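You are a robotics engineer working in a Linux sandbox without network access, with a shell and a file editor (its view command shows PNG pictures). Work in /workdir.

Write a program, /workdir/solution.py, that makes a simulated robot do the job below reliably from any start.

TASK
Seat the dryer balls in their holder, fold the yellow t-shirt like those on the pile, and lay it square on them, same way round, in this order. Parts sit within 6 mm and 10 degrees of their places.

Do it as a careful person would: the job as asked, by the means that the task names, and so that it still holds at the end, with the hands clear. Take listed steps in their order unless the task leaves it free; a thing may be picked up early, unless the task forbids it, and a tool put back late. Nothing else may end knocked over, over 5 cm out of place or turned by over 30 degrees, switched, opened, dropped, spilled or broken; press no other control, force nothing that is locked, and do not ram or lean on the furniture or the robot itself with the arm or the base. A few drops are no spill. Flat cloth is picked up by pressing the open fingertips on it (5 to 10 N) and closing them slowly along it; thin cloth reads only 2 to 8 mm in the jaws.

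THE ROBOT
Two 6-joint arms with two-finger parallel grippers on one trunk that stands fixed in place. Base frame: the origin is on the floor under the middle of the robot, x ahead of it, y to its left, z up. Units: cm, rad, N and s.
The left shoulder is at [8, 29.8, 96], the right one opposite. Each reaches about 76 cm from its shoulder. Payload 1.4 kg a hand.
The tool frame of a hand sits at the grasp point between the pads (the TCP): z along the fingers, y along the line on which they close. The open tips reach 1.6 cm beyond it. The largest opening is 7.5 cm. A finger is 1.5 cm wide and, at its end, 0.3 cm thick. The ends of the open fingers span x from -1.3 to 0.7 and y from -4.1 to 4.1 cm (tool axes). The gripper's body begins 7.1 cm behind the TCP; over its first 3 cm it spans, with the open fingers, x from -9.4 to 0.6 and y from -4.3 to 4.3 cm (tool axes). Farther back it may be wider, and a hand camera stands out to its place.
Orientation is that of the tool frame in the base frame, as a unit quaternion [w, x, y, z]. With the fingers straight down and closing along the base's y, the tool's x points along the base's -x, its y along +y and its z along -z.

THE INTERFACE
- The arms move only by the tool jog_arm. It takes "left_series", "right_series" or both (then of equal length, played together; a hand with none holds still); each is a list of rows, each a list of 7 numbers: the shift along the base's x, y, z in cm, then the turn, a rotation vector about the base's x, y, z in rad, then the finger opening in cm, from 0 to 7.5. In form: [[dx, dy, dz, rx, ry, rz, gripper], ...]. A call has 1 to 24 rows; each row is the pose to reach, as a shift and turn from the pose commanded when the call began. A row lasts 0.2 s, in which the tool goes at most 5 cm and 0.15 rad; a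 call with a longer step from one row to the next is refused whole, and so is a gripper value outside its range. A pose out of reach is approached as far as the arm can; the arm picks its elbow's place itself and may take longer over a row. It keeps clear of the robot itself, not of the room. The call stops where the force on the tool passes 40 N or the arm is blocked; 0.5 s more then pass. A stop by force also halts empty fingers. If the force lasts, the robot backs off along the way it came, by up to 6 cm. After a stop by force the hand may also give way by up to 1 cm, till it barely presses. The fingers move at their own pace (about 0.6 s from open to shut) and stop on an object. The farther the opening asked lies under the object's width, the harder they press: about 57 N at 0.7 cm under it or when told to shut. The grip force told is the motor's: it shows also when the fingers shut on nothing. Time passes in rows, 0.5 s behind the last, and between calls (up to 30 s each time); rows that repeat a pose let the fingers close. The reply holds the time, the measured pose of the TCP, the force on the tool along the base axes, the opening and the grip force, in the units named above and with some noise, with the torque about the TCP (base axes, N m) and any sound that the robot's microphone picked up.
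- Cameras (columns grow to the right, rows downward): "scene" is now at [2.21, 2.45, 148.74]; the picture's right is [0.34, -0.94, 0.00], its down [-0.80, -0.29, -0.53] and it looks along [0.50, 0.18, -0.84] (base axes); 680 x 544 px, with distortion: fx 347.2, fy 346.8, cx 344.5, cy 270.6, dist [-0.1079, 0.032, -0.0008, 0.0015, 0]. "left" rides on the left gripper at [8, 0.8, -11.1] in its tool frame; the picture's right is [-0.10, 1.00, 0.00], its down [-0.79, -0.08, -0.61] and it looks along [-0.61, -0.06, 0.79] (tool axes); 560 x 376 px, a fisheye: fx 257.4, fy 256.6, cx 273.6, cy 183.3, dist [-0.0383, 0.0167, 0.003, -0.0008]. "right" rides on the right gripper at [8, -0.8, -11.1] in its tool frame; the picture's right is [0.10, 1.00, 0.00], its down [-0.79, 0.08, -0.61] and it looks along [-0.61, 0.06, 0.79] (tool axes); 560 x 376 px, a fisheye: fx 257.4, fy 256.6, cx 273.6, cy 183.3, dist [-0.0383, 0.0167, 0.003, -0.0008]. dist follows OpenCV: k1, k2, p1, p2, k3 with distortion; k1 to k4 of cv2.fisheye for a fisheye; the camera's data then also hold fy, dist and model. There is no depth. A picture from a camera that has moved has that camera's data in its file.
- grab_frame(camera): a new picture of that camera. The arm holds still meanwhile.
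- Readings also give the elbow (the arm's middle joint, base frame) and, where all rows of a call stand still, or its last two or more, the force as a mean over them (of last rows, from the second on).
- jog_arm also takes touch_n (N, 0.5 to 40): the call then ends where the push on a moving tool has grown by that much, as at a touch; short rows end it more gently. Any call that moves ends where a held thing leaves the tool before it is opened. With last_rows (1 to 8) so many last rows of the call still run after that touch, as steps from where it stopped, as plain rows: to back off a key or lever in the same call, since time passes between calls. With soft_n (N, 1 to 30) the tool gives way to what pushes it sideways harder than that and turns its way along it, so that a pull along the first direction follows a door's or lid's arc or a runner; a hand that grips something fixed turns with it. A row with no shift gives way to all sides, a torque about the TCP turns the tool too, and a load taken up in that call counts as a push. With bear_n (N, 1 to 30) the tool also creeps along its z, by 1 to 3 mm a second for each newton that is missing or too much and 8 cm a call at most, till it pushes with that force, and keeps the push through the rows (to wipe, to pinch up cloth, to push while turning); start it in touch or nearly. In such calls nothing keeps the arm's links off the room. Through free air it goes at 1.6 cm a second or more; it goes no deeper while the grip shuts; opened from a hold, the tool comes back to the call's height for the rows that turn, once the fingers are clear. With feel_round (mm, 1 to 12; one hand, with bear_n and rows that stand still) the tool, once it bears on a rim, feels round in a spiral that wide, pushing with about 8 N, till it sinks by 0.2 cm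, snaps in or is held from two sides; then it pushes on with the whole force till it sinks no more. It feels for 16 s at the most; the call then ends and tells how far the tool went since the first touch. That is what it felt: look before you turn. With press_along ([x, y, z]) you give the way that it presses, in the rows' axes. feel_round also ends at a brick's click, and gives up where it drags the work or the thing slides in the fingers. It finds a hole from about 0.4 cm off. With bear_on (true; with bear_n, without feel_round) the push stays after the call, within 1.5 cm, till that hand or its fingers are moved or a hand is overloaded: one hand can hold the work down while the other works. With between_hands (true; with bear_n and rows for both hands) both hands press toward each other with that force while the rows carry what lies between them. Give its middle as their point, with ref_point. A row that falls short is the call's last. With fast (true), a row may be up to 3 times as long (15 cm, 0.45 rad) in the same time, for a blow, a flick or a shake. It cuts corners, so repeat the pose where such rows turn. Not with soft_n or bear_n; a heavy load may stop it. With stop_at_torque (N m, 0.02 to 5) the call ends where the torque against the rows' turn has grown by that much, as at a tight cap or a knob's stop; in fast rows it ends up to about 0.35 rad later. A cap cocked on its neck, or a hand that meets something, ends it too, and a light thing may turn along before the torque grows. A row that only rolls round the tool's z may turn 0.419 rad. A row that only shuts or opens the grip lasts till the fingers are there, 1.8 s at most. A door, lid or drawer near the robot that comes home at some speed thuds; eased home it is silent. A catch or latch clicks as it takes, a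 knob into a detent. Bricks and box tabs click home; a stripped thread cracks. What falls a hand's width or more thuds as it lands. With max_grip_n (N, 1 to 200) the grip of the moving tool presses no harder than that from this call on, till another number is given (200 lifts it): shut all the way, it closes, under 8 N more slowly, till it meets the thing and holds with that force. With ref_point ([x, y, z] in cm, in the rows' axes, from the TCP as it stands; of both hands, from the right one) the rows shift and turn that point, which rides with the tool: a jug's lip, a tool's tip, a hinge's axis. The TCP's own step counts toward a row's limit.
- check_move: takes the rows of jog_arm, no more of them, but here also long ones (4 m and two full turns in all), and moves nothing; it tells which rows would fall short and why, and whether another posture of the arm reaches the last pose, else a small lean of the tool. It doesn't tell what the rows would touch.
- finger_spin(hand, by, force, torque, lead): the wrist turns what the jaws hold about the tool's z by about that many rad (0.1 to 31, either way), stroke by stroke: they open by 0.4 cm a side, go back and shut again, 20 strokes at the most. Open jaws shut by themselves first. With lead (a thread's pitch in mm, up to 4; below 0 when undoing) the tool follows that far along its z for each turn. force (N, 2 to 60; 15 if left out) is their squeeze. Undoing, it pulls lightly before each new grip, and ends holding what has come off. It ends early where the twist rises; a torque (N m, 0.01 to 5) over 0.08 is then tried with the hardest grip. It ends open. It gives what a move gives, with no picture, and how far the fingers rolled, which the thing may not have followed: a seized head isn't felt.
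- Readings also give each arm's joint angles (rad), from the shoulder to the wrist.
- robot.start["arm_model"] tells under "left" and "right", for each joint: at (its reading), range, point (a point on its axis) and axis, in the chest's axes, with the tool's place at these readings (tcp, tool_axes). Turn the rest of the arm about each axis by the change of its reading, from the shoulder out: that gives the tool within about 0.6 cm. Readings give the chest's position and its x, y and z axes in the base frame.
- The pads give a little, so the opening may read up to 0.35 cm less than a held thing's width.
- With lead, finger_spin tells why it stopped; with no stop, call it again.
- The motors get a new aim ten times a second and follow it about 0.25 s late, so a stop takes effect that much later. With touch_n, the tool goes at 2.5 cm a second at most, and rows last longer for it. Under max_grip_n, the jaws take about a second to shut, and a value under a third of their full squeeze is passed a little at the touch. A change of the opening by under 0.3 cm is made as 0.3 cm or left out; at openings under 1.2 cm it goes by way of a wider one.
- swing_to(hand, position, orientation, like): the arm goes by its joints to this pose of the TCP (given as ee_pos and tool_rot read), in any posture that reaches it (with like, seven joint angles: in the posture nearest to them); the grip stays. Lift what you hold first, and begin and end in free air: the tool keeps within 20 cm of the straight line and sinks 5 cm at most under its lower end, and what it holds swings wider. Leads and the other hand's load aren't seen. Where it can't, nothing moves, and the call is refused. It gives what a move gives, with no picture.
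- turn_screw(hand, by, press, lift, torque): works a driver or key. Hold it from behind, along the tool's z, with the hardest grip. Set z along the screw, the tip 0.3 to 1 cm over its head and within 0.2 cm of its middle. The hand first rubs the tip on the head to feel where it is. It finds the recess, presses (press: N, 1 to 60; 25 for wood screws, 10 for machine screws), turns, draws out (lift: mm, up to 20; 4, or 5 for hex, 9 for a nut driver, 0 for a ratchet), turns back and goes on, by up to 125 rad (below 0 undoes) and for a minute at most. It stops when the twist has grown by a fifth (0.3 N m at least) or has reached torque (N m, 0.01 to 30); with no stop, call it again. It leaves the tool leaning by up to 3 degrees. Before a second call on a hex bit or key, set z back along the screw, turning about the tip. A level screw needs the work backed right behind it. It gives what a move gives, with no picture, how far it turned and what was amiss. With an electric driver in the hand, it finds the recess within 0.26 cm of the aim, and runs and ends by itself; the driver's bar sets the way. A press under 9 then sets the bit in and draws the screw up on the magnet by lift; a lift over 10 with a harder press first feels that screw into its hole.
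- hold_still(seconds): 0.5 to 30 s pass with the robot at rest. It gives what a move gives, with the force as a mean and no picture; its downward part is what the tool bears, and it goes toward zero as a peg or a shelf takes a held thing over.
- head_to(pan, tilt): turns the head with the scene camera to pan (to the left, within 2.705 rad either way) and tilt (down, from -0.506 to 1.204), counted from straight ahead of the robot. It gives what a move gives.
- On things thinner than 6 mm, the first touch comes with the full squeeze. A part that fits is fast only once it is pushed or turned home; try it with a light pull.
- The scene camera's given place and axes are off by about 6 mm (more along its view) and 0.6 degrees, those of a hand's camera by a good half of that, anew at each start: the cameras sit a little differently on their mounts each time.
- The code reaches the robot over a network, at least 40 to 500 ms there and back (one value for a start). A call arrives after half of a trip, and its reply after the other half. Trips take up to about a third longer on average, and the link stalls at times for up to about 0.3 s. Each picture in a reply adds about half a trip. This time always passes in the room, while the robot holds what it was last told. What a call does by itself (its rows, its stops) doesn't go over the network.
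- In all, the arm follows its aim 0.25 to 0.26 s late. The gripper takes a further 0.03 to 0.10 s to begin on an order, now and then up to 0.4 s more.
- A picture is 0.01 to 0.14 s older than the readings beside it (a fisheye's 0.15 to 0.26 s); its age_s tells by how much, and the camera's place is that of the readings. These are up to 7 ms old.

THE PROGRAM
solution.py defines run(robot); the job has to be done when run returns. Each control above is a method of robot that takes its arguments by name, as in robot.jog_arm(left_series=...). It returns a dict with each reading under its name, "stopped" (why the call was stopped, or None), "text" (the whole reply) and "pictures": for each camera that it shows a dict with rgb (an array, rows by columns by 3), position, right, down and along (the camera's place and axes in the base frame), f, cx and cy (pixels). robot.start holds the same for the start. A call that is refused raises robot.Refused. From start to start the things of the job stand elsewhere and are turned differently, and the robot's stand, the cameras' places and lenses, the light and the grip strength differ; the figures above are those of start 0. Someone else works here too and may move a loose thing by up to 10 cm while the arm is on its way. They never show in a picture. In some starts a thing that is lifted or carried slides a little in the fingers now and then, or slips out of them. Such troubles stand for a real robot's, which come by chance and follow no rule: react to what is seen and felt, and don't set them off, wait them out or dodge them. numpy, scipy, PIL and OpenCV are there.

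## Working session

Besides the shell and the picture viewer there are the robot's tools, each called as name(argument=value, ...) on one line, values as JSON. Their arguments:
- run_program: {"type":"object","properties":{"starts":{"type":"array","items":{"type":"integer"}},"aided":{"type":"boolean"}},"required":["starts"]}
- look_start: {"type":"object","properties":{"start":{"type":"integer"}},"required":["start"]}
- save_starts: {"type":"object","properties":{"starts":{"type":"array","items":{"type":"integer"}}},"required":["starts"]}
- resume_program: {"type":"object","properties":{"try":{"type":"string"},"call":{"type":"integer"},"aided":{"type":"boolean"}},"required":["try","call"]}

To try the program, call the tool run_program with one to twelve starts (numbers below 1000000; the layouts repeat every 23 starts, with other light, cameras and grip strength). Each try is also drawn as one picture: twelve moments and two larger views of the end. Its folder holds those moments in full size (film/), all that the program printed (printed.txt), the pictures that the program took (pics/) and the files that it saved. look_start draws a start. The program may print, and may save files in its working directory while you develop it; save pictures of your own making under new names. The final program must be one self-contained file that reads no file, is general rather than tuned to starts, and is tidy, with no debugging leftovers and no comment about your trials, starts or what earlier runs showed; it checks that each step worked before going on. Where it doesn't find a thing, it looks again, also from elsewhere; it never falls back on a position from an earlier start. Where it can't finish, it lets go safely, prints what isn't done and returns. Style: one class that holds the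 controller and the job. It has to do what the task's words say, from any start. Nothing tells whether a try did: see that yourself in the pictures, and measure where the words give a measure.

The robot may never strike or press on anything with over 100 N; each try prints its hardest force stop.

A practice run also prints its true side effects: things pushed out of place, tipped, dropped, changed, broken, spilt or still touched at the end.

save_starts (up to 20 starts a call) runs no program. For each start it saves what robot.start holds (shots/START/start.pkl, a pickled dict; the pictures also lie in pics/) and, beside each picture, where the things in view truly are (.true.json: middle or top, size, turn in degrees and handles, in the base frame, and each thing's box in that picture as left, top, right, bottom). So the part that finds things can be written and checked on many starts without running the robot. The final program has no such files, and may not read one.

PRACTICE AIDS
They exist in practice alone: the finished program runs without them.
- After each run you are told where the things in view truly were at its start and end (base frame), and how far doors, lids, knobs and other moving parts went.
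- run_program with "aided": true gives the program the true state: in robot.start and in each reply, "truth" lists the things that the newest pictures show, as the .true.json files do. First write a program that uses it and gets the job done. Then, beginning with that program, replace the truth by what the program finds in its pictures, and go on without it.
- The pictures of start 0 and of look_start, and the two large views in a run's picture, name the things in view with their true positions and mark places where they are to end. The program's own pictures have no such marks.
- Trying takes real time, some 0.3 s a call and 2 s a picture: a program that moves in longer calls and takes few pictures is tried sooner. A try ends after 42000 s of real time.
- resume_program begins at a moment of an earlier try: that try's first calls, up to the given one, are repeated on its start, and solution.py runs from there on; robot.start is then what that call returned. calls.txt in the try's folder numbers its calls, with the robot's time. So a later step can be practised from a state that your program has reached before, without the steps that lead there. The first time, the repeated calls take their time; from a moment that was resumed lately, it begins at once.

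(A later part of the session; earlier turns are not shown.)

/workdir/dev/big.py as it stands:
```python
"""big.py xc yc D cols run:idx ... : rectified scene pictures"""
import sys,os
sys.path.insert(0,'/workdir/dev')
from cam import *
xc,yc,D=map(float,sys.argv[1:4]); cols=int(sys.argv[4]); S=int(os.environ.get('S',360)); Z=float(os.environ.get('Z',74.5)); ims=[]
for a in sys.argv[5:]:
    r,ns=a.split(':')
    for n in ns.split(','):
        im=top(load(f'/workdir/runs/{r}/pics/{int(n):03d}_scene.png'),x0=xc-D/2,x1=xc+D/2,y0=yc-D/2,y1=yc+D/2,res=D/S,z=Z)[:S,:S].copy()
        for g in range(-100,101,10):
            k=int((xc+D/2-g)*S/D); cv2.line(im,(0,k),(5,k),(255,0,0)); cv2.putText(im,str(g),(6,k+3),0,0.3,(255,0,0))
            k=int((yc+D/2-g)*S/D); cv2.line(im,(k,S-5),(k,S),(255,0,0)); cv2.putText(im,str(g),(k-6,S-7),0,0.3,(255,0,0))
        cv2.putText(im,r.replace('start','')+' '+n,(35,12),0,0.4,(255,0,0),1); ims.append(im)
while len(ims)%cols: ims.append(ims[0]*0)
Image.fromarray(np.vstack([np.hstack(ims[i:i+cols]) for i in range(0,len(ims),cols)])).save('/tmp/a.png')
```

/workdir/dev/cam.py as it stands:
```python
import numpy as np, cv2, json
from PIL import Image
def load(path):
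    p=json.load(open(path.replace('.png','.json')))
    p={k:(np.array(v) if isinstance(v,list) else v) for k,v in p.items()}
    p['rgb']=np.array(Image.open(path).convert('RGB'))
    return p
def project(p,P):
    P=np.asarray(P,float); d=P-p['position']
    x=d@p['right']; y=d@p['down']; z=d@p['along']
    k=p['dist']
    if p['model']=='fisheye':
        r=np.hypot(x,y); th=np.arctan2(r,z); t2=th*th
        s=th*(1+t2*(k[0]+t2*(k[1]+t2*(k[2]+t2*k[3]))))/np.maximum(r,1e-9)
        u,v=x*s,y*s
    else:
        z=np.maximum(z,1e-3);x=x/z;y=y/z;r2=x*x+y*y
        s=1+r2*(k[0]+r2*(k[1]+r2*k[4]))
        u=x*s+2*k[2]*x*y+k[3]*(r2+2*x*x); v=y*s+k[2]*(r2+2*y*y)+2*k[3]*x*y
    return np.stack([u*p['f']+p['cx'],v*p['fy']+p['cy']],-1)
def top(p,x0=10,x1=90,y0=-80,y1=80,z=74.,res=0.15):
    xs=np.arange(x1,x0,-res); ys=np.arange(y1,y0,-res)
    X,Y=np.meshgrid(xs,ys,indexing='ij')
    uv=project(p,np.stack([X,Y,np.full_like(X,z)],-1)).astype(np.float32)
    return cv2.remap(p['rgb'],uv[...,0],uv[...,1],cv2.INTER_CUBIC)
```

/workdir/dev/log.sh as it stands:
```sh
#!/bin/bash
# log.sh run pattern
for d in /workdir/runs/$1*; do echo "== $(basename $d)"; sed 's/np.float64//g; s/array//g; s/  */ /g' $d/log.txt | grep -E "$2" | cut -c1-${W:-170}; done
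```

```bash
cd /workdir; cat src/c_see.py
```

```text
    # ------------------------------------------------------------------ seeing

    def look(self):
        """A new picture from the scene camera."""
        reply = self.robot.grab_frame(camera='scene')
        self.scene = develop(reply['pictures']['scene'])
        self.things = reply.get('truth') or []  #DBG
        if time.time() - self.t0 > 9000: raise RuntimeError('time')  #DBG

    def look_from(self, hand):
        """A new picture from a hand's camera, with the gripper and the lens's rim blanked out."""
        picture = self.robot.grab_frame(camera=hand)['pictures'][hand]
        rot, half = self.rot(hand), self.opening(hand) / 2
        tcp = self.tip(hand) - rot.apply(TIP)
        hidden = cv2.dilate((picture['rgb'].max(2) < 8).astype(np.uint8), np.ones((9, 9)))
        hidden[250:] = 1
        for side in (1, -1):
            finger = [(x, side * (half + y), 2.0) for x in (-1, 0.6) for y in (-0.45, 0.7)]
            finger += [(x, side * (half + y), -5) for x in (-3, 0.8) for y in (-0.4, 3.4)]
            corners = project(picture, tcp + rot.apply(finger)).astype(np.int32)
            cv2.fillConvexPoly(hidden, cv2.convexHull(corners), 1)
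        return develop(picture, hidden > 0)

    def search(self, finder, what):
        """What finder makes of the scene; where it finds nothing, the head turns and looks again."""
        found = finder()
        for pan in (0.0, -0.45, 0.45):
            if found is not None:
                break
            self.park(*HANDS)
            self.now = self.robot.head_to(pan=pan, tilt=HEAD_TILT)
            self.look()
            found = finder()
            self.now = self.robot.head_to(pan=0.0, tilt=HEAD_TILT)
        if found is None:
            raise RuntimeError(f'I cannot find {what}')
        return found

    def search_beside(self, hand, finder, what):
        """Searches for a thing that the hand may hide. It moves aside only then: a wall may be near."""
        found = finder()
        if hand not in self.wide and (found is None or SIDE[hand] * found.centre[1] > 38):
            self.wide.add(hand)
            self.park(hand)
            self.look()
            found = None
        return found or self.search(finder, what)

    def find_table(self):
        """The x of the table's front edge."""
        colour, xy = from_above(self.scene, 'colour', (12, -25), (55, 25), TABLE, 0.2)
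        light = np.median(np.nan_to_num(colour[..., 2], nan=-2), axis=1)
        rise = (light[6:] - light[:-6]) * (light[6:] > -0.3)
        return xy[rise.argmax() + 3, 0, 0] if rise.max() > 0.3 else None

    def patches(self, layer, z, gap):
        """The patches of one colour on the table, each as its points, the largest first."""
        values, xy = from_above(self.scene, layer, (self.edge - 1, -95),
                                (self.edge + TABLE_DEPTH, 85), z, 0.25)
        mask = ndimage.binary_opening(values > 0.5)
        labels, count = ndimage.label(ndimage.binary_dilation(mask, iterations=gap))
        return sorted((xy[mask & (labels == k + 1)] for k in range(count)), key=len, reverse=True)

    @staticmethod
    def fit_pose(score, centre, yaw, span, turn):
        """The centre and yaw near the given ones that score best, found from coarse to fine."""
        for half, step, swing in ((span, 0.4, turn), (0.4, 0.1, turn / 5)):
            centres = centre + grid(half, step)
            yaws = yaw + np.linspace(-swing, swing, 9)
            scores = np.array([score(centres, y) for y in yaws])
            i, j = np.unravel_index(scores.argmax(), scores.shape)
            centre, yaw = centres[j], yaws[i]
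        return SimpleNamespace(centre=centre, yaw=yaw, score=scores.max())

    @staticmethod
    def contrast(picture, layer, centres, yaw, points, normals, z, width=0.3):
        """For each centre, how much more of the layer lies inside each edge point than outside."""
        sides = []
        for offset in (-width, width):
            xy = centres[:, None] + placed(points + offset * normals, 0, yaw)
            sides.append(sample(picture, layer, level(xy, z)))
        return sides[0] - sides[1]

    def fit_holder(self, picture, centre, yaw, span, turn):
        """The holder's pose, by its outline and the rims of its empty cups."""
        long, wide = HOLDER_HALF
        edge = [((a, s * wide), (0, s)) for s in (1, -1) for a in np.linspace(-9.3, 9.3, 14)]
        edge += [((s * long, b), (s, 0)) for s in (1, -1) for b in np.linspace(-3, 3, 8)]
        points, normals = np.array(edge, float).transpose(1, 0, 2)
        sight = picture['position'][:2] - placed(points, centre, yaw)
        z = np.where((placed(normals, 0, yaw) * sight).sum(1) > 0, TABLE, HOLDER_TOP)
        spokes = np.array([toward(a) for a in range(0, 360, 24)] * 3)
        rims = spokes * CUP_RADIUS + np.repeat(CUPS, 15, axis=0)

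        def score(centres, angle):
            outline = self.contrast(picture, 'wood', centres, angle, points, normals, z)
            cups = self.contrast(picture, 'colour', centres, angle, rims, spokes, HOLDER_TOP)
            shade = np.clip(-cups[..., 2], -0.1, 0.4) * (abs(cups[..., 0]) < 0.12)
            return (np.nansum(outline, 1) + np.nansum(shade, 1)) / len(points)

        return self.fit_pose(score, centre, yaw, span, turn)

    def find_holder(self):
        fits = []
        for points in self.patches('wood', HOLDER_TOP, 5):
            if 40 < len(points) / 16 < 260:
                axis = np.linalg.eigh(np.cov(points.T))[1][:, 1]
                fits.append(self.fit_holder(self.scene, points.mean(0), heading(axis), 3.2, 10))
        best = max(fits, key=lambda fit: fit.score, default=None)
        if best is None or best.score < 0.3:
            return None
        best.cups = placed(CUPS, best.centre, best.yaw)
        wood = sample(self.scene, 'wood', level(best.cups[:, None] + grid(1, 0.5), SEATED_Z))
        best.empty = [k for k in range(len(CUPS)) if wood[k].mean() > 0.5]
        return best

    def holder_in_view(self, picture):
        """The holder as the left hand's camera sees it, or None if it is not where it stood."""
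        centre = self.holder.centre + self.shift_of('left')
        best = max((self.fit_holder(picture, start, self.holder.yaw, 3.2, 8)
                    for start in placed(CUPS, centre, self.holder.yaw)),
                   key=lambda fit: fit.score - 0.03 * norm(fit.centre - centre))
        note('  holder seen', best.centre - centre, best.yaw - self.holder.yaw, best.score)  #DBG
        return best if best.score > 0.2 and norm(best.centre - centre) < 3.2 else None

    def find_pile(self):
        """The pose of the pile's top shirt; its yaw points to the collar."""
        patches = self.patches('red', PILE_TOP - 1.1, 3)
        if not patches or len(patches[0]) / 16 < 200:
            return None
        points, directions = along_line(FOLDED_OUTLINE + [(a, -b) for a, b in FOLDED_OUTLINE[-2::-1]])
        normals = directions[:, ::-1] * (1, -1)
        spokes = np.array([toward(a) for a in range(120, 241, 15)])

        def score(centres, angle):
            outline = self.contrast(self.scene, 'red', centres, angle, points, normals, PILE_TOP - 1.1, 0.4)
            neck = self.contrast(self.scene, 'colour', centres, angle, vec(8, 0) + 4.2 * spokes, spokes,
                                 PILE_TOP - 1.1, 0.7)
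            shade = np.clip(-neck[..., 0] - neck[..., 2], -0.12, 0.12)
            return np.nansum(outline, 1) / len(points) + 1.5 * np.nansum(shade, 1) / len(spokes)

        best = max((self.fit_pose(score, patches[0].mean(0), yaw, 1.6, 15) for yaw in range(0, 360, 30)),
                   key=lambda fit: fit.score)
        best.yaw = wrap(best.yaw)
        return best if best.score > 0.5 else None

    @staticmethod
    def roundness(picture, centres, band=0.14, full=0.3):
        """For each centre, how well a grey ball there explains the picture (0 to 1)."""
        sight = unit(centres - picture['position'])
        first = unit(np.cross(sight, [0, 1, 0]))
        angles = np.linspace(0, 2 * np.pi, 20, endpoint=False)[:, None]
        ring = first[:, None] * np.cos(angles) + np.cross(sight, first)[:, None] * np.sin(angles)
        core, inner, outer = (sample(picture, 'colour', centres[:, None] + ring * k * BALL_RADIUS)
                              for k in (0.55, 1 - band, 1 + band))
        step = np.minimum(norm(outer - inner) / full, 1) - 0.3 * np.minimum(norm(inner - core) / 0.6, 1)
        grey = (norm(inner[..., :2]) < 0.17) & (core[..., 2] > -1.6) & (inner[..., 2] < 0)
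        return np.where(np.isnan(step), 0.25, step * grey).mean(1)

    def find_loose_balls(self):
        """The middles of the balls that lie on the table, at most one for each empty cup."""
        colour, xy = from_above(self.scene, 'colour', (self.edge, -85),
                                (self.edge + TABLE_DEPTH, 85), BALL_Z, 0.4)
        shade = colour[..., 2]
        spots = xy[(norm(colour[..., :2]) < 0.15) & (shade < -0.15) & (shade > -1.2)]
        spots = spots[norm(spots[:, None] - self.holder.cups).min(1) > 3]
        scores = self.roundness(self.scene, level(spots, BALL_Z))
        balls = []
        self.ball_scores = []  #DBG
        while len(balls) < len(self.holder.empty) and scores.max(initial=0) > (0.76 if balls else 0.55):
            near = level(spots[scores.argmax()] + grid(0.4, 0.1), BALL_Z)
            fine = self.roundness(self.scene, near)
            weight = np.maximum(fine - fine.max() + 0.05, 0)
            balls.append(weight @ near / weight.sum())
            self.ball_scores.append(round(float(scores.max()), 2))  #DBG
            scores[norm(spots - balls[-1][:2]) < 4] = 0
        self.ball_rest = scores.max(initial=0)  #DBG
        return balls or None

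    def ball_in_view(self, picture, place):
        """The middle of a ball near the place, by its direction and apparent size; or None."""
        spots = place + level(grid(3.6, 0.3), 0)
        scores = self.roundness(picture, spots)
        if scores.max() < 0.5:
            note('  no ball', scores.max())  #DBG
            return None
        rays = spots[scores.argmax()] + level(grid(0.6, 0.1), 0) - picture['position']
        centres = (picture['position'] + rays * np.linspace(0.9, 1.1, 17)[:, None, None]).reshape(-1, 3)
        best = centres[self.roundness(picture, centres, 0.04, 0.6).argmax()]
        note('  ball seen', spots[scores.argmax()] - place, scores.max(), 'fine', best - place)  #DBG
        return best

    def find_shirt(self, z=TABLE + 0.4):
        """The yellow shirt as it appears on the level z: points, outline, area and depth map."""
        step, low = 0.2, vec(self.edge - 8, -90)
        values, xy = from_above(self.scene, 'yellow', low, (self.edge + TABLE_DEPTH + 4, 60), z, step)
        mask = cv2.morphologyEx((values > 0.5).astype(np.uint8), cv2.MORPH_OPEN, np.ones((3, 3)))
        contours = cv2.findContours(mask, cv2.RETR_EXTERNAL, cv2.CHAIN_APPROX_NONE)[0]
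        contour = max(contours, key=cv2.contourArea, default=None)
        if contour is None or cv2.contourArea(contour) * step ** 2 < 100:
            return None
        mask = cv2.drawContours(mask * 0, [contour], -1, 1, -1) > 0
        depth = (ndimage.distance_transform_edt(mask) - ndimage.distance_transform_edt(~mask)) * step
        return SimpleNamespace(points=xy[mask], outline=low + contour[:, 0, ::-1] * step, z=z, low=low,
                               step=step, xy=xy, depth=depth, area=mask.sum() * step ** 2)

    def look_at_shirt(self, z=TABLE + 0.4):
        self.look()
        self.shirt = self.search(lambda: self.find_shirt(z), 'the yellow t-shirt')
        note('LOOK', self.now['t'], round(time.time() - self.t0), 'area', round(self.shirt.area), [(t['centre'], t['own_corners'], t['neck']) for t in self.things if 'yellow' in t['name']])  #DBG

    def depth_in_shirt(self, points):
        """How far inside the shirt's outline the points lie (below zero: outside)."""
        cells = np.moveaxis((points - self.shirt.low) / self.shirt.step, -1, 0)
        return ndimage.map_coordinates(self.shirt.depth, cells, order=1, mode='nearest')

    def seen_shift(self, hand):
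        """How far from its place in the scene picture a touching hand's camera sees the shirt's edge."""
        picture, tip, guess = self.look_from(hand), self.tip(hand), self.shift_of(hand)
        yellow, xy = from_above(picture, 'yellow', tip[:2] - 6.5, tip[:2] + 6.5, tip[2], 0.1)
        lit = sample(picture, 'colour', level(xy, tip[2]))[..., 2] > -1.3
        cloth = ndimage.binary_opening(yellow > 0.5)
        bare = ndimage.binary_opening((yellow < 0.5) & lit, iterations=2)
        edge = xy[cloth & ndimage.binary_dilation(bare, iterations=2) & (norm(xy - tip[:2]) < 6.5)]
        if len(edge) < 40:
            note('  shift', hand, 'no edge')  #DBG
            return None
        offsets = grid(3, 0.1)
        misfit = abs(self.depth_in_shirt(edge[::len(edge) // 60 + 1] - guess - offsets[:, None]) - 0.2)
        cost = np.minimum(misfit, 0.8).mean(1) + 0.025 * (offsets ** 2).sum(1)
        note('  shift', hand, guess, '+', offsets[cost.argmin()], 'n', len(edge), 'cost', cost.min())  #DBG
        return guess + offsets[cost.argmin()] if cost.min() < 0.45 else None

    def shirt_edge(self, frame):
        """Points round the shirt's outline in the frame, and the outward normal at each."""
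        outline = ndimage.gaussian_filter1d(self.in_frame(frame, self.shirt.outline), 3, axis=0, mode='wrap')
        along = unit(np.roll(outline, -3, 0) - np.roll(outline, 3, 0))
        normals = along[:, ::-1] * (1, -1)
        return outline[::5], normals[::5] * np.sign((normals * outline).sum())

    def inside(self, point, depth):
        """The nearest point that lies that deep inside the shirt's outline, and clear of other things."""
        deep = self.shirt.xy[self.shirt.depth > min(depth, self.shirt.depth.max() / 2)]
        return deep[(norm(deep - point) + 5 * np.maximum(0, 3.5 - self.room(deep))).argmin()]

    @staticmethod
    def outermost(points, direction, band=0.4):
        """The middle of those points that reach farthest in the direction."""
        extent = points @ unit(direction)
        return points[extent > extent.max() - band].mean(0)

    def heap_ends(self):
        """The heap's two protruding ends: a pointed one (sleeve) and a blunt one (collar)."""
        centre = self.shirt.points.mean(0)
        rays = self.shirt.outline - centre
        angles = np.round(heading(rays.T)).astype(int) % 360
        radius = np.zeros(360)
        np.maximum.at(radius, angles, norm(rays))
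        radius = ndimage.maximum_filter1d(radius, 3, mode='wrap')
        pointed, blunt = (ndimage.gaussian_filter1d(radius, s, mode='wrap') for s in (3, 7))
        blunt -= 0.5 * ndimage.gaussian_filter1d(radius, 25, mode='wrap')
        collar, gap = max(itertools.product(range(360), range(110, 150)),
                          key=lambda c: blunt[c[0]] + pointed[c[0] - c[1]])
        return [centre + toward(a) * radius[a] for a in (collar - gap, collar)]

    def axis_frame(self):
        """Axes of a shirt that lies straight: a runs from the middle of the hem to that of the collar."""
        frame = SimpleNamespace(origin=self.shirt.points.mean(0), yaw=180.0)
        for _ in range(2):
            outline = self.in_frame(frame, self.shirt.outline)
            sides = [(outline[side * outline[:, 1] > 2], side) for side in (1, -1)]
            hem = np.mean([self.outermost(half, vec(-1, 0.7 * side), 0.3) for half, side in sides], 0)
            neck = np.mean([self.outermost(half, vec(1, 0.2 * side), 0.3) for half, side in sides], 0)
            frame.origin, frame.yaw = placed(hem, frame.origin, frame.yaw), frame.yaw + heading(neck - hem)
        a, b = self.in_frame(frame, self.shirt.points).T
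        frame.origin = placed((self.hem_line(a, b), 0), frame.origin, frame.yaw)
        frame.length = a.max() - 0.2 - self.hem_line(a, b)
        note('  axis', frame.origin, frame.yaw, 'L', frame.length, [(a, round(float(self.side_edge(frame, 'left', a - 1, a + 1)), 1), round(float(self.side_edge(frame, 'right', a - 1, a + 1)), 1)) for a in (2, 8, 14, 20, 26, 31)])  #DBG
        return frame

    @staticmethod
    def hem_line(a, b):
        """Where the middle of the hem lies among points of the shirt."""
        middle = a[abs(b) < 4]
        return np.percentile(middle, 0.5) - 0.15 if len(middle) else 0.0

    def shirt_frame(self, yaw=180.0):
        """Axes of the shirt: a runs from the middle of the hem to the collar, b across it."""
        points, best = self.shirt.points, None
        for angle in yaw + np.arange(-30, 31.0):
            a, b = points @ toward(angle), points @ perp(toward(angle))
            hem = np.percentile(a, 0.5) - 0.15
            body = b[a < hem + 16]
            low, high = np.percentile(body, [0.7, 99.3]) + vec(-0.15, 0.15)
            fill = len(body) * self.shirt.step ** 2 / (16 * (high - low))
            if best is None or fill > best.fill:
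                best = SimpleNamespace(origin=placed((hem, (low + high) / 2), 0, angle), yaw=angle,
                                       width=high - low, length=a.max() - 0.2 - hem, fill=fill)
        note('  frame', best.origin, best.yaw, 'W', best.width, 'L', best.length, 'fill', best.fill)  #DBG
        return best

    @staticmethod
    def in_frame(frame, points):
        return placed(points - frame.origin, 0, -frame.yaw)

    def yellow_in(self, frame):
        """Looks, and returns a and b of all that is yellow, though an arm may cut the shirt in parts."""
        self.look()
        yellow, xy = from_above(self.scene, 'yellow', frame.origin - (45, 32), frame.origin + (10, 32),
                                TABLE + 0.6, 0.2)
        return self.in_frame(frame, xy[ndimage.binary_opening(yellow > 0.5)]).T

    def body_frame(self, sides):
        """Axes of the spread shirt, fitted to its outline on these sides; misfit tells how well."""
        half = np.concatenate([along_line(line)[0] for line in BODY_OUTLINE]) - (18, 0)
        points = np.concatenate([half * (1, -SIDE[side]) for side in sides])
        guess = self.axis_frame()
        middle = placed((18, 0), guess.origin, guess.yaw)
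        points = points[placed(points, middle, guess.yaw)[:, 0] > self.edge + 0.5]

        def fitted(scale):
            def score(centres, yaw):
                depths = self.depth_in_shirt(centres[:, None] + placed(scale * points, 0, yaw))
                return -np.minimum(abs(depths), 1.5).mean(1)

            fit = self.fit_pose(score, middle, guess.yaw, 4, 10)
            return SimpleNamespace(origin=placed((-18 * scale, 0), fit.centre, fit.yaw), yaw=fit.yaw,
                                   misfit=-fit.score, length=SHIRT_LENGTH * scale)

        frame = min(map(fitted, (0.99, 1.005, 1.02, 1.035)), key=lambda fit: fit.misfit)
        note('  body', frame.origin, frame.yaw, 'misfit', frame.misfit, frame.length)  #DBG
        return frame

    def fit_on_pile(self, shape):
        """Looks, and returns the pose of a folded shirt with that outline on the pile."""
        def score(centres, yaw):
            return np.nanmean(self.contrast(self.scene, 'yellow', centres, yaw, *shape, PILE_TOP + 1.2, 0.7), 1)

        self.look()
        return self.fit_pose(score, self.pile.centre, self.pile.yaw, 6, 24)

    def packet_frame(self, yaw):
        """The smallest rectangle round the folded shirt, its yaw near the given one."""
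        outline = self.shirt.outline
        yaw = min(yaw + np.arange(-35, 36.0), key=lambda y: np.ptp(placed(outline, 0, -y), axis=0).prod())
        local = placed(outline, 0, -yaw)
        length, width = np.ptp(local, axis=0)
        centre = placed((local.min(0) + local.max(0)) / 2, 0, yaw)
        note('  packet', centre, yaw, 'L', length, 'W', width, 'fill', self.shirt.area / length / width)  #DBG
        return SimpleNamespace(origin=centre, yaw=yaw, length=length, width=width)
```

```bash
cd /workdir; cat src/d_job.py
```

```text
    # ------------------------------------------------------------------ the dryer balls

    def survey(self):
        """Finds the table, the holder and the pile."""
        self.park(*HANDS)
        self.look()
        self.edge = self.edge or self.search(self.find_table, 'the table')
        self.holder = self.search_beside('left', self.find_holder, 'the ball holder')
        self.pile = self.search_beside('right', self.find_pile, 'the pile')
        block = placed(grid(1, 0.125) * HOLDER_HALF, self.holder.centre, self.holder.yaw)
        stack = placed(grid(1, 0.25) * (9.5, 8.8), self.pile.centre, self.pile.yaw)
        self.obstacles = np.r_[level(block, SEATED_Z + BALL_RADIUS), level(stack, PILE_TOP)]
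        note('SURVEY', self.now['t'], round(time.time() - self.t0), 'edge', self.edge, 'holder', self.holder.centre, self.holder.yaw, self.holder.score, 'pile', self.pile.centre, self.pile.yaw, self.pile.score)  #DBG

    def seat_balls(self):
        """Fills the holder's cups, looking at the table anew before each ball."""
        for _ in range(14):
            self.survey()
            if not self.holder.empty:
                return
            if self.holds_ball('left') or self.fetch_ball():
                self.seat_ball(max(self.holder.empty, key=lambda k: distance('left', self.holder.cups[k])))
        raise RuntimeError('the balls do not stay in their holder')

    def fetch_ball(self):
        """Takes a loose ball in the left hand, or brings it nearer with the right one."""
        balls = self.search(self.find_loose_balls, 'a loose dryer ball')
        ball = min(balls, key=lambda b: distance('left', b))
        shirt = self.find_shirt(TABLE + 1)
        clutter = np.concatenate([self.obstacles[:, :2], *([] if shirt is None else [shirt.points[::20]]),
                                  *(b[:2] + grid(2, 2) for b in balls if b is not ball)])
        note('BALL', ball, 'of', len(balls), 'cups', self.holder.empty, self.ball_scores, self.ball_rest)  #DBG
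        if distance('left', ball) < 56:
            return self.take_ball('left', ball, clutter)
        if self.take_ball('right', ball, clutter):
            spots = vec(self.edge + 22, 0) + grid(14, 2)
            room = norm(spots[:, None] - clutter).min(1)
            cost = np.maximum(distance('left', spots), distance('right', spots)) + 5 * np.maximum(0, 8 - room)
            place = at(spots[cost.argmin()] + self.shift_of('right'), BALL_Z + 0.1)
            rot = self.grip_rot('right', place, azimuth('right', place))
            self.move({'right': self.travel('right', at(place, 86), rot)})
            self.set_ball_down('right', place, rot)
        return False

    @staticmethod
    def grip_rot(hand, place, yaw):
        rot = within_reach(hand, place - UP, orient(yaw))
        if rot is None:
            raise RuntimeError('a ball or its place is out of reach')
        return rot

    def holds_ball(self, hand):
        return self.aim[hand][2] == BALL_GRIP and self.opening(hand) > BALL_GRIP + 0.2

    def take_ball(self, hand, ball, clutter):
        """Grips the ball, with the fingers clear of the clutter round it, and lifts it."""
        def crowding(yaw):
            fingers = ball[:2] + np.outer([4.1, -4.1], perp(toward(yaw)))
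            return 30 * max(0, 2.5 - norm(fingers[:, None] - clutter).min())

        facing = azimuth(hand, ball)
        yaw = min(facing + np.arange(-90, 91, 15), key=lambda y: crowding(y) + 0.2 * abs(y - facing))
        place = ball + at(self.shift_of(hand), 0)
        rot = self.grip_rot(hand, place, yaw)
        self.move({hand: self.travel(hand, place + 11 * UP, rot, 7.5) + [self.pose(hand, place + 5 * UP, rot)]})
        seen = self.ball_in_view(self.look_from(hand), place)
        if seen is None:
            return False
        if norm(seen - place) < 3:
            self.learn_shift(hand, (seen - ball)[:2])
        tip = seen + rot.apply(BALL_TO_TIP)
        if not self.move({hand: [self.pose(hand, tip + 4 * UP, rot), self.pose(hand, tip, rot, None, 1.5)]}):
            return False
        note('  at ball', hand, self.tip(hand), 'want', tip, 'yaw', yaw - facing, 'tilt', tilt_of(rot), self.now[hand + '_contact_force'])  #DBG
        self.move({hand: [(tip, None, None)] + [(tip + 0.1 * k * UP, None, BALL_GRIP) for k in (1, 0, 1, 0)]
                   + [self.pose(hand, at(tip, 86), rot)]})
        note('  holding', self.opening(hand), self.now[hand + '_grip_force'])  #DBG
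        return self.holds_ball(hand)

    def seat_ball(self, index):
        """Takes the ball over a cup, looks from the hand where the holder is, and sets the ball in."""
        cup = self.holder.cups[index] + self.shift_of('left')
        facing = azimuth('left', cup)
        askew = (self.holder.yaw - facing + 90) % 180 - 90
        rot = self.grip_rot('left', at(cup, BALL_Z), facing + askew - np.clip(askew, -35, 35))
        self.move({'left': self.travel('left', at(cup, 86), rot) + [self.pose('left', at(cup, 81), rot)]})
        seen = self.holder_in_view(self.look_from('left')) if self.holds_ball('left') else None
        if seen is not None:
            self.set_ball_down('left', at(placed(CUPS[index], seen.centre, seen.yaw), SEATED_Z + 0.4), rot)

    def set_ball_down(self, hand, centre, rot):
        tip = centre + rot.apply(BALL_TO_TIP)
        self.move({hand: [self.pose(hand, tip + 3.5 * UP, rot), self.pose(hand, tip, rot, None, 1.2)]}, free=False)
        note('  down', self.tip(hand), 'want', tip, 'tilt', tilt_of(rot), self.now[hand + '_contact_force'], self.opening(hand))  #DBG
        self.move({hand: [(tip + 0.1 * k * UP, None, 6.5) for k in (1, 0, 1)]
                   + [self.pose(hand, at(tip, 86), rot, None, 3)]})

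    # ------------------------------------------------------------------ spreading the shirt

    def choose_lane(self):
        """Where the shirt is to lie, collar toward the robot: the y of its middle, the x of its hem."""
        x, y = self.obstacles[:, :2].T

        def cost(place):
            lane, hem = place
            gap = (abs(y - lane) - np.interp(hem - x, [-8, -2, 16.5, 20], [0, 17, 17, 23])).min()
            reach, overhang = np.hypot(hem - 7.5, 18 + abs(lane)), self.edge + SHIRT_LENGTH - hem
            return (4 * max(0, 1.0 - gap) + 0.3 * max(0, 5 - gap) + 0.04 * lane ** 2 + 0.6 * max(0, 63 - hem)
                    + np.interp(reach, (56, 63, 73), (0, 3, 45)) + np.interp(overhang, (0, 4, 14), (0, 1.5, 30)))

        self.lane, self.hem = min(itertools.product(np.arange(-20, 16.0), np.arange(58, 72.0)), key=cost)
        self.front = max(self.edge + 3.5, 28)
        note('LANE', self.lane, 'gap', (abs(y - self.lane) - np.interp(self.hem - x, [-8, -2, 16.5, 20], [0, 17, 17, 23])).min(), 'hem', self.hem, 'edge', self.edge, 'reach', np.hypot(self.hem - 7.5, 18 + abs(self.lane)))  #DBG

    def turn_heap(self):
        """Slides the heap into the lane, its sleeve to the left and its collar to the right."""
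        goal = vec(self.front + 12, self.lane)
        for _ in range(3):
            centre = self.shirt.points.mean(0)
            turn = (235 - heading(self.heap_ends()[1] - centre) + 90) % 360 - 90
            note('HEAP', centre, 'turn', turn, 'goal', goal)  #DBG
            if abs(turn) < 25 and norm(centre - goal) < 7:
                return
            hand = min(HANDS, key=lambda h: max(distance(h, centre), distance(h, goal)))
            ends = [at(point + self.shift_of(hand), TABLE + 2.4) for point in (centre, goal)]
            turn = np.clip(1.15 * turn, -190, 190)
            yaw = (azimuth(hand, ends[0]) + azimuth(hand, ends[1]) - turn) / 2
            tilt = max(tilt_of(self.grip_rot(hand, end, y)) for end, y in zip(ends, (yaw, yaw + turn)))
            path = []
            for slid, turned in ((0, 0), (0.3, 0.1), (0.55, 0.35), (0.8, 0.65), (1, 1)):
                tip = ends[0] + slid * (ends[1] - ends[0])
                path.append(self.pose(hand, tip, leaning(tilt, azimuth(hand, tip)) * orient(yaw + turned * turn)))
            self.move({hand: self.travel(hand, ends[0] + 9 * UP, path[0][1], 7.5) + [(*path[0], 2.5)]})
            self.move({hand: path[1:] + [self.pose(hand, ends[1] + 9 * UP, path[-1][1])]})
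            self.park(hand)
            self.look_at_shirt(TABLE + 1)

    def lay_out(self, spots, across, profile, yaws, away, width=3.5):
        """Lifts the shirt by two spots and lays it down along a profile of (x, z); tells if it held.

        across gives each hand's distance to the left of the lane, away its move ahead and apart at the end.
        """
        routes = {hand: [at(spot, TABLE), at(spot, TABLE + 10)] + [vec(x, self.lane + y, z) for x, z in profile]
                  for hand, spot, y in zip(HANDS, spots, across)}
        note('LAY', spots, across)  #DBG
        poses = self.grasp(routes, dict(zip(HANDS, yaws)), width=width, span=60)
        if poses is None:
            return False
        held = self.draw(poses, 0, None, 4.6)
        self.release(HANDS, (away[0], 0), away[1])
        return held

    def shake_out_heap(self):
        """Lifts the heap by its sleeve and collar, so that it falls open."""
        self.look_at_shirt(TABLE + 1)
        self.turn_heap()
        sleeve, collar = self.heap_ends()
        spots = [self.inside(sleeve, 1.2), collar + 2 * unit(self.shirt.points.mean(0) - collar)]
        near = self.front
        far = min(near + 34, 67)
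        profile = [(far - 7, 112), (far, 106), (0.44 * near + 0.56 * far, 86), (near, TABLE + 1.5)]
        aside = np.clip(5 - self.room([(near + x, self.lane - 21) for x in (8, 16, 24)]).min(), 0, 4)
        return self.lay_out(spots, (aside + 9.5, aside - 9.5), profile, (30, 120), (-2, 2), width=4)

    def hang_by_sleeves(self, first):
        """Lifts the shirt by both sleeves and lays it down with the hem away from the robot."""
        outline = self.shirt.outline
        if first:
            beside = outline[norm(outline - self.outermost(outline, vec(-1.2, -1))) < 24]
            ends = [self.outermost(outline, vec(-1.2, 1)), self.outermost(beside, vec(0.3, -1))]
        else:
            ends = [self.outermost(outline, vec(-0.3, side)) for side in (1, -1)]
        spots = [self.inside(end, 1.0) for end in ends]
        across = (19.5 - np.maximum(0, norm(np.subtract(spots, ends)) - 2)) * (1, -1)
        near = self.front
        far = min(near + 29, 67)
        profile = [(far - 7, 107), (far, 102), (near + 16, 85), (near, TABLE + 1.3)]
        return self.lay_out(spots, across, profile, (-45, 45), (0, 2.5))

    def hang_by_hem(self):
        """Lifts the shirt by the corners of its hem and draws it out flat, away from the robot."""
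        frame = self.shirt_frame()
        outline = self.shirt.outline[self.in_frame(frame, self.shirt.outline)[:, 0] < 9]
        spots = [self.inside(self.outermost(outline, toward(frame.yaw + 180 + 45 * side), 0.2), 1.1)
                 for side in (1, -1)]
        near = max(self.hem - 44, 20)
        profile = [(near + 2, 114), (near, 104 if near < self.edge - 2 else 110),
                   (self.hem - 30, 96), (self.hem - 14, 84), (self.hem - 1, TABLE + 1.3)]
        half = min(norm(spots[0] - spots[1]) / 2 + 0.2, SHIRT_WIDTH / 2 - 0.7)
        return self.lay_out(spots, (half, -half), profile, (-75, 75), (1, 1))

    def lies_flat(self):
        frame = self.body_frame(HANDS)
        return frame.misfit < 0.42 and abs(frame.yaw - 180) < 15

    def spread_shirt(self):
        """Brings the shirt from its heap to lying flat in the lane."""
        last = None
        for _ in range(11):
            self.look_at_shirt()
            if self.shirt.area < 0.4 * SHIRT_AREA:
                last = 'heap' if self.shake_out_heap() else None
            elif self.shirt.area > 0.85 * SHIRT_AREA and self.lies_flat():
                return
            elif last == 'sleeves':
                last = 'hem' if self.hang_by_hem() else last
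            else:
                last = 'sleeves' if self.hang_by_sleeves(first=last == 'heap') else last
        raise RuntimeError('the t-shirt does not come to lie flat')

    # ------------------------------------------------------------------ folding the shirt

    def side_edge(self, frame, hand, low, high):
        """How far the shirt reaches toward the hand's side between two distances from the hem."""
        a, b = self.in_frame(frame, self.shirt.points).T
        return (-SIDE[hand] * b[(a > low) & (a < high)]).max(initial=0)

    def fold_spots(self, frame, side):
        """Where that side's hand pinches the hem's corner, and the other one the sleeve."""
        spots = self.shirt.xy[self.shirt.depth > 1.4]
        a, b = (self.in_frame(frame, spots) * (1, -SIDE[side])).T
        hindrance = 3 * np.maximum(0, 3.5 - self.room(spots)) + 3 * np.maximum(0, self.edge + 2.5 - spots[:, 0])
        corner = 0.7 * a - b + 1.5 * np.maximum(0, distance(side, spots) - 62)
        sleeve = 0.4 * abs(a - 26.5) - b + 3 * np.maximum(0, distance(OTHER[side], spots) - 62)
        return {side: spots[(corner + hindrance).argmin()], OTHER[side]: spots[(sleeve + hindrance).argmin()]}

    def fold_routes(self, frame, side, spots):
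        """Each hand's way over the fold line. The sleeve's begins in the air and ends a little short."""
        mirror, routes = vec(1, -SIDE[side]), {}
        for hand, spot in spots.items():
            a, b = self.in_frame(frame, spot) * mirror
            end = FOLD_LINE + 0.7 - 0.8 * (b - FOLD_LINE)
            if hand == side:
                route = [(a, b, 0)] + [(a - 0.3, *point) for point in arc(b, end, 0.8, (35, 80, 130)) + [(end, 1.5)]]
            else:
                route = [(a, 9 + (end - 5.5) * k, z) for k, z in ((0, 5), (0.2, 5.2), (0.5, 5), (0.8, 4), (1, 2.6))]
            routes[hand] = [at(placed(point[:2] * mirror, frame.origin, frame.yaw), TABLE + point[2])
                            for point in np.array(route)]
            note('SIDE', side, hand, a, b, end, 'r', distance(hand, spot))  #DBG
        return routes

    def fold_side(self, frame, side):
        """Folds one side in. The hand from across lifts the sleeve out of the other arm's way first."""
        across, inward = OTHER[side], placed((0, SIDE[side]), 0, frame.yaw)
        spots = self.fold_spots(frame, side)
        routes = self.fold_routes(frame, side, spots)
        tips, rots = self.plan(routes, {hand: azimuth(hand, route[0]) for hand, route in routes.items()}, None, 30)
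        lifting = [at(spots[across], TABLE), at(spots[across] + 2 * inward, TABLE + 3.5), routes[across][0]]
        lifted = rots and self.grasp({across: lifting}, {across: azimuth(across, lifting[0])}, width=3.2)
        if not lifted:
            return
        sleeve = list(zip(tips[across][1:-1] - tips[across][1] + lifted[across][1][0], rots[across][1:-1]))
        if self.draw({across: [lifted[across][0], sleeve[0]]}, 0, None, 3):
            self.look_at_shirt()
            poses = self.take_hold({side: self.fold_spots(frame, side)[side]}, tips, rots, 3.2)
            if poses and self.draw({**poses, across: sleeve[1:]}, 0, None, 2.5):
                a, b = self.yellow_in(frame)
                edge = np.percentile([(-SIDE[side] * b[abs(a - k) < 1]).max(initial=0) for k in range(20, 31, 2)], 70)
                note('  fold edge', edge, [round(float((-SIDE[side] * b[abs(a - k) < 1]).max(initial=0)), 1) for k in range(2, 35, 4)])  #DBG
                self.draw({across: sleeve}, -1, None, 2, np.clip(1.8 * (edge - FOLD_LINE), 0.1, 5) * inward)
        for hand in (across, side):
            if self.aim[hand][2] == 0:
                self.release([hand], inward)

    def bring_sleeve_near(self, frame, side):
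        """Slides the shirt sideways if that sleeve is too far from the hand across; tells if it was."""
        mirror, across = vec(1, -SIDE[side]), OTHER[side]
        sleeve, way = placed((27, 17) * mirror, frame.origin, frame.yaw), vec(0, -SIDE[side])
        leading = placed([(a, -FOLD_LINE) for a in range(0, 38, 3)] * mirror, frame.origin, frame.yaw)
        gone = 0
        while distance(across, sleeve + gone * way) > 60.5 and self.room(leading + gone * way).min() > 3:
            gone += 0.5
        if gone < 3.5:
            return False
        spots = {hand: placed(spot * mirror, frame.origin, frame.yaw) for hand, spot in ((side, (5, 1)), (across, (28, -4)))}
        self.slide(spots, {hand: azimuth(hand, spot) for hand, spot in spots.items()}, gone * way)
        return True

    def fold_sides(self):
        """Folds both sides in, so that a straight strip is left."""
        order = HANDS if self.lane < 0 else HANDS[::-1]
        for k, side in enumerate(order):
            frame = self.body_frame(order[k:])
            if k and self.bring_sleeve_near(frame, side):
                self.look_at_shirt()
                frame = self.body_frame([side])
            for _ in range(3):
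                self.fold_side(frame, side)
                self.look_at_shirt()
                note('  edges', [(a, round(float(self.side_edge(frame, 'left', a - 1, a + 1)), 1), round(float(self.side_edge(frame, 'right', a - 1, a + 1)), 1)) for a in (2, 6, 10, 18, 26, 31)])  #DBG
                if self.side_edge(frame, side, 4, 32) < FOLD_LINE + 4:
                    break
            else:
                raise RuntimeError('a side of the t-shirt does not fold in')

    def shoulder_spots(self, frame):
        """Where to pinch the strip on either side of its collar: far enough apart for both hands."""
        left, right = (self.side_edge(frame, hand, frame.length - 7, frame.length - 4) for hand in HANDS)
        half, spots = np.clip((left + right) / 2 - 2.2, 5.2, 6.5), {}
        for hand in HANDS:
            line = placed([(a, (right - left) / 2 - SIDE[hand] * half) for a in frame.length - np.arange(1, 5, 0.1)],
                          frame.origin, frame.yaw)
            depths = self.depth_in_shirt(line)
            spots[hand] = line[np.argmax(depths >= min(1.4, depths.max() - 0.2))]
        return spots

    def fold_in_half(self, frame):
        """Lifts the strip by its shoulders, draws it nearer, and lays them over on the hem."""
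        nearest = frame.origin[0] - SHIRT_LENGTH + 2.5
        short = max(self.edge + 2.5, 24) - nearest
        if short > 0:
            spots = {hand: placed((14, -5.8 * SIDE[hand]), frame.origin, frame.yaw) for hand in HANDS}
            yaws = {hand: frame.yaw - 180 - 55 * SIDE[hand] for hand in HANDS}
            return self.slide(spots, yaws, -(short + 1.5) * toward(frame.yaw))
        pull = max(0, min(frame.origin[0] - 57, nearest - 24, frame.origin[0] - self.edge - 23))
        routes = {}
        for hand, spot in self.shoulder_spots(frame).items():
            start, b = self.in_frame(frame, spot)
            end, taut = pull + frame.length - start - OVERLAP, b + 0.6 * np.sign(b)
            route = [(start + min(pull, 1.5) - 0.5, 4), (start + pull - 2.2, 7)]
            route += arc(start + pull, end, 0.6, (60, 90, 120, 150)) + [(end, 2.6)]
            routes[hand] = [at(spot, TABLE)] + [at(placed((a, taut), frame.origin, frame.yaw), TABLE + z)
                                                for a, z in route]
            note('HALF', hand, frame.length, 'pull', pull, start, b)  #DBG
        poses = self.grasp(routes, {hand: frame.yaw - 180 - 75 * SIDE[hand] for hand in HANDS}, None, 3.2, 15)
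        if poses is None:
            return None
        if self.draw(poses, 0, 2, 3.5):
            a, b = self.yellow_in(frame)
            hem = self.hem_line(a, b)
            corners = np.percentile(b[a < hem + 4], (1, 99))
            note('  hem', hem - pull, corners)  #DBG
            offset = np.clip((hem - pull, corners.mean()), -3, 3)
            self.draw(poses, 2, None, 3.5, placed(offset, 0, frame.yaw))
            self.look()  #DBG
        return self.release(HANDS, (2, 0))

    def fold_shirt(self):
        self.choose_lane()
        self.spread_shirt()
        self.fold_sides()
        for _ in range(4):
            self.fold_in_half(self.axis_frame())
            self.look_at_shirt(TABLE + 0.8)
            if self.packet_frame(0).length < 26:
                return
        raise RuntimeError('the t-shirt does not fold in half')

    # ------------------------------------------------------------------ the pile

    def drag_onto_pile(self, packet):
        """Lifts the folded shirt by a corner of its fold and draws it onto the pile."""
        pile = self.pile
        spot = self.inside(placed((-packet.length / 2, -packet.width / 2), packet.origin, packet.yaw), 1.1)
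        goal = placed(self.in_frame(packet, spot), pile.centre, pile.yaw)
        back, first, turn = unit(pile.centre - goal), heading(spot - packet.origin), wrap(pile.yaw - packet.yaw)
        points, headings, gone = towing_path(
            spot, first, goal + 11 * back, first + turn,
            lambda p: (distance('right', p) < 73) & (p[:, 0] < self.edge + TABLE_DEPTH - 7))
        points[:, 0] = np.minimum(points[:, 0], self.edge + TABLE_DEPTH - 5)
        lift = 18
        lift = (18, 14, 11)[START % 3]  #DBG
        route = [at(spot, TABLE), *level(points, TABLE + np.interp(gone, [0, 6, 14], [0.4 * lift, 0.75 * lift, lift]))]
        route += [at(goal + k * back, PILE_TOP + min(z, lift - 4)) for k, z in ((7.5, 10), (4.5, 6), (1.5, 2.8), (1.1, 1.6))]
        turns = [about_z(angle - first) for angle in (first, *headings)] + [about_z(turn)] * 4
        shape = self.shirt_edge(packet)
        note('DRAG', spot, goal, 'turn', turn, 'lift', lift)  #DBG
        poses = self.grasp({'right': route}, {'right': wrap(first + 90)}, turns, width=4)
        if poses is None:
            return False
        for k in (-9, -6, -4):  #DBG
            self.draw(poses, 0, k, 2.5); self.look(); poses = {'right': poses['right'][k:]}  #DBG
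        held, moved = self.draw(poses, 0, -1, 2.5), np.zeros(2)
        for _ in range(4):
            if not held:
                break
            seen = self.fit_on_pile(shape)
            off, askew = seen.centre - pile.centre, np.radians(wrap(seen.yaw - pile.yaw))
            short, aside = off @ back, 0.8 * PIVOT * askew - 0.5 * off @ perp(back)
            note('  watch', placed(off, 0, -pile.yaw), np.degrees(askew), seen.score, 'short', short, 'aside', aside)  #DBG
            if short < 0.5 and abs(aside) < 0.6:
                break
            moved += np.clip(aside, -2, 2) * perp(back) - np.clip(short, 0, 2.5) * back
            held = self.draw(poses, -2, -1, 1.5, moved)
        held = held and self.draw(poses, -1, None, 1.5, moved)
        self.release(['right'])
        return held

    def stack_shirt(self):
        for _ in range(3):
            self.survey()
            self.shirt = self.search(lambda: self.find_shirt(TABLE + 1.2), 'the folded t-shirt')
            if self.drag_onto_pile(self.packet_frame(0)):
                break
        self.park(*HANDS)
        self.look_at_shirt(PILE_TOP + 1.2)
        packet = self.packet_frame(self.pile.yaw)
        note('RESULT', placed(packet.origin - self.pile.centre, 0, -self.pile.yaw), packet.yaw - self.pile.yaw, packet.length, packet.width)  #DBG

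    # ------------------------------------------------------------------ the whole job

    def let_go(self):
        """Sets down what the hands still hold and takes them away."""
        for hand in HANDS:
            if self.holds_ball(hand):
                place = vec(self.edge + 8, 15 * SIDE[hand], BALL_Z + 0.1)
                rot = orient(azimuth(hand, place))
                self.move({hand: self.travel(hand, at(place, 86), rot)})
                self.set_ball_down(hand, place, rot)
        self.move({hand: [(None, None, 6.5)] * 3 for hand in HANDS})
        self.park(*HANDS)

    def run(self):
        steps = [('seat the dryer balls', self.seat_balls), ('fold the t-shirt', self.fold_shirt),
                 ('lay it on the pile', self.stack_shirt)]
        self.now = self.robot.head_to(pan=0.0, tilt=HEAD_TILT)
        steps = trial(self, steps)  #DBG
        for done, (_, step) in enumerate(steps):
            try:
                step()
            except (RuntimeError, self.robot.Refused) as trouble:
                self.let_go()
                print(f'Not done: {", ".join(name for name, _ in steps[done:])}; {trouble}.')
                note('FAILED', trouble)  #DBG
                return
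        print('Done.')


def trial(job, steps): return steps  #DBG
def run(robot):
    LaundryJob(robot).run()
```

```bash
cd /workdir; cat dev/sheet.py; ls runs/041_start312/pics | tail -20; W=220 dev/log.sh 041 'DRAG|watch|RESULT|tow bend|packet' | head -120
```

```text
"""sheet.py xc yc D cols run[:first] ... : all scene pictures of these runs"""
import sys,glob,os,subprocess
args=[]
for a in sys.argv[5:]:
    r,*f=a.split(':'); r=os.path.basename(glob.glob(f'/workdir/runs/{r}*')[0]) if '_' not in r else r
    ns=[int(os.path.basename(p)[:3]) for p in sorted(glob.glob(f'/workdir/runs/{r}/pics/*_scene.png'))]
    if f: ns=eval('ns['+f[0].replace('..',':')+']')
    if ns: args.append(r+':'+','.join(map(str,ns)))
subprocess.run(['python3','/workdir/dev/big.py']+sys.argv[1:5]+args)
210_scene.json
210_scene.png
213_scene.json
213_scene.png
214_scene.json
214_scene.png
218_right.json
218_right.png
221_scene.json
221_scene.png
223_scene.json
223_scene.png
225_scene.json
225_scene.png
227_scene.json
227_scene.png
229_scene.json
229_scene.png
233_scene.json
233_scene.png
== 041_start299
 packet [53.6 3.3] 0.0 L 18.8 W 21.4 fill 0.84
 packet [53.4 3.3] 0.0 L 18.8 W 21.0 fill 0.85
 tow bend 1.3 ok False len 60.76 max x 78.08 r 72.33
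DRAG [47.6 -3.6] [ 49.3 -26.3] turn -22.5 lift 11
 watch [0.7 1.4] -1.2 0.54 short 1.53 aside -0.47
 watch [0. 0.4] 0.0 0.51 short 0.36 aside -0.13
 packet [ 57.9 -21.9] -27.5 L 16.86 W 21.26 fill 0.85
RESULT [0.5 0.5] -5.0 16.86 21.26
== 041_start300
 packet [57.2 0.3] 2.0 L 33.82 W 24.56 fill 0.75
 packet [53.8 -2.3] 0.0 L 22.0 W 24.2 fill 0.74
 packet [53.6 -2.4] -1.0 L 21.72 W 23.98 fill 0.75
 tow bend 21.11 ok True len 56.96 max x 50.08 r 58.24
DRAG [ 43.6 -13. ] [ 48.5 -80.2] turn 40.75 lift 18
 watch [2.1 6. ] 14.4 0.32 short 5.89 aside 2.39
 watch [1.4 5.1] 6.0 0.36 short 4.7 aside 0.3
 watch [2.7 4.4] -9.6 0.42 short 5.06 aside -2.88
 watch [2.2 6.5] 0.0 0.44 short 6.29 aside -1.34
 packet [ 49. -62.] 25.75 L 20.22 W 31.63 fill 0.72
RESULT [2.2 2.9] -14.0 20.22 31.63
== 041_start302
 packet [54. -0.2] 27.0 L 19.55 W 21.24 fill 0.81
 packet [53.7 -0.2] 28.0 L 19.43 W 21.33 fill 0.8
 tow bend 20.23 ok True len 66.07 max x 71.39 r 66.66
DRAG [50.4 -9. ] [ 44.1 -60.6] turn -34.0 lift 11
 watch [-0.3 2.8] 3.6 0.7 short 1.63 aside -0.23
 watch [-1.9 2.7] 8.4 0.69 short 0.39 aside 0.47
 packet [ 50.6 -52.7] 0.0 L 20.0 W 22.2 fill 0.83
RESULT [-1.4 2.3] 6.0 20.0 22.2
== 041_start303
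== 041_start304
 packet [52.8 -2.7] 6.0 L 38.22 W 17.55 fill 0.83
 packet [54.9 -5.6] 13.0 L 18.83 W 18.6 fill 0.81
 packet [54.6 -5.7] 11.0 L 19.07 W 18.23 fill 0.81
 tow bend 1.92 ok False len 71.9 max x 82.79 r 78.32
DRAG [ 48.8 -12.4] [ 53.5 -43.6] turn -30.5 lift 14
 watch [2.5 1.7] -14.4 0.53 short 3.0 aside -3.54
 watch [ 0.9 -0.3] 7.2 0.69 short 0.47 aside 2.21
 watch [0.1 0. ] 6.0 0.6 short 0.09 aside 1.52
 watch [-0. -0.2] 4.8 0.49 short -0.16 aside 1.29
 packet [ 59.1 -39.1] -36.5 L 19.21 W 19.77 fill 0.8
RESULT [-3.2 0.6] -17.0 19.21 19.77
== 041_start306
== 041_start310
 packet [45.9 -0.4] 4.0 L 35.59 W 22.58 fill 0.73
 packet [55.1 -2.5] 0.0 L 17.4 W 21.8 fill 0.76
 packet [54.9 -2.4] 0.0 L 17.4 W 21.6 fill 0.76
 tow bend 15.65 ok True len 45.1 max x 54.12 r 48.9
DRAG [ 49.2 -10.2] [ 31.1 -55.2] turn -6.75 lift 14
 watch [0.9 2.3] -3.6 0.58 short 2.43 aside -1.21
 watch [-0. 0.4] 2.4 0.57 short 0.29 aside 0.47
 packet [ 37.8 -42.6] 2.25 L 17.95 W 30.75 fill 0.73
RESULT [-0.6 5.5] 9.0 17.95 30.75
== 041_start312
 packet [52.9 0.5] -15.0 L 18.39 W 17.74 fill 0.91
 packet [52.7 0.4] -15.0 L 18.34 W 17.7 fill 0.9
 tow bend 12.74 ok True len 56.04 max x 66.09 r 60.09
DRAG [43.8 -4.8] [ 43.2 -46.2] turn 13.5 lift 18
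 watch [ 1.4 -0.4] -13.2 0.83 short 0.73 aside -2.69
 watch [ 1. -1.] -2.4 0.81 short 0.02 aside 0.1
 packet [ 52. -41.2] -6.5 L 19.17 W 18.61 fill 0.83
RESULT [ 1.4 -2.2] -5.0 19.17 18.61
== 041_start314
 packet [55.3 -1.4] 7.0 L 19.76 W 20.13 fill 0.78
 packet [55. -1.2] 9.0 L 19.62 W 20.26 fill 0.77
 tow bend 17.01 ok True len 55.22 max x 70.05 r 64.76
DRAG [ 49. -10.4] [ 55.8 -62.7] turn 8.25 lift 11
 watch [1. 3.8] 10.8 0.53 short 3.45 aside 1.8
 watch [-1.2 5.3] 1.2 0.51 short 3.13 aside -1.91
 watch [-2.9 4.4] 12.0 0.53 short 1.27 aside 0.46
 watch [-4. 3.4] 12.0 0.52 short -0.11 aside 0.4
 packet [ 56.7 -52.5] 26.25 L 19.57 W 23.24 fill 0.87
RESULT [-3.6 1.3] 9.0 19.57 23.24
== 041_start316
 packet [57.6 8.1] -16.0 L 33.12 W 25.91 fill 0.72
 packet [57.3 7.7] -13.0 L 32.58 W 25.81 fill 0.73
 packet [57.3 7.7] -12.0 L 32.75 W 25.75 fill 0.73
 packet [57.2 7.3] -10.0 L 32.17 W 25.66 fill 0.74
== 041_start318
== 041_start319
```

```bash
cd /workdir; Z=78 S=330 python3 dev/sheet.py 52 -25 75 5 041_start312:-10..; cat dev/big.py
```

```text
"""big.py xc yc D cols run:idx ... : rectified scene pictures"""
import sys,os
sys.path.insert(0,'/workdir/dev')
from cam import *
xc,yc,D=map(float,sys.argv[1:4]); cols=int(sys.argv[4]); S=int(os.environ.get('S',360)); Z=float(os.environ.get('Z',74.5)); ims=[]
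for a in sys.argv[5:]:
    r,ns=a.split(':')
    for n in ns.split(','):
        im=top(load(f'/workdir/runs/{r}/pics/{int(n):03d}_scene.png'),x0=xc-D/2,x1=xc+D/2,y0=yc-D/2,y1=yc+D/2,res=D/S,z=Z)[:S,:S].copy()
        for g in range(-100,101,10):
            k=int((xc+D/2-g)*S/D); cv2.line(im,(0,k),(5,k),(255,0,0)); cv2.putText(im,str(g),(6,k+3),0,0.3,(255,0,0))
            k=int((yc+D/2-g)*S/D); cv2.line(im,(k,S-5),(k,S),(255,0,0)); cv2.putText(im,str(g),(k-6,S-7),0,0.3,(255,0,0))
        cv2.putText(im,r.replace('start','')+' '+n,(35,12),0,0.4,(255,0,0),1); ims.append(im)
while len(ims)%cols: ims.append(ims[0]*0)
Image.fromarray(np.vstack([np.hstack(ims[i:i+cols]) for i in range(0,len(ims),cols)])).save('/tmp/a.png')
```

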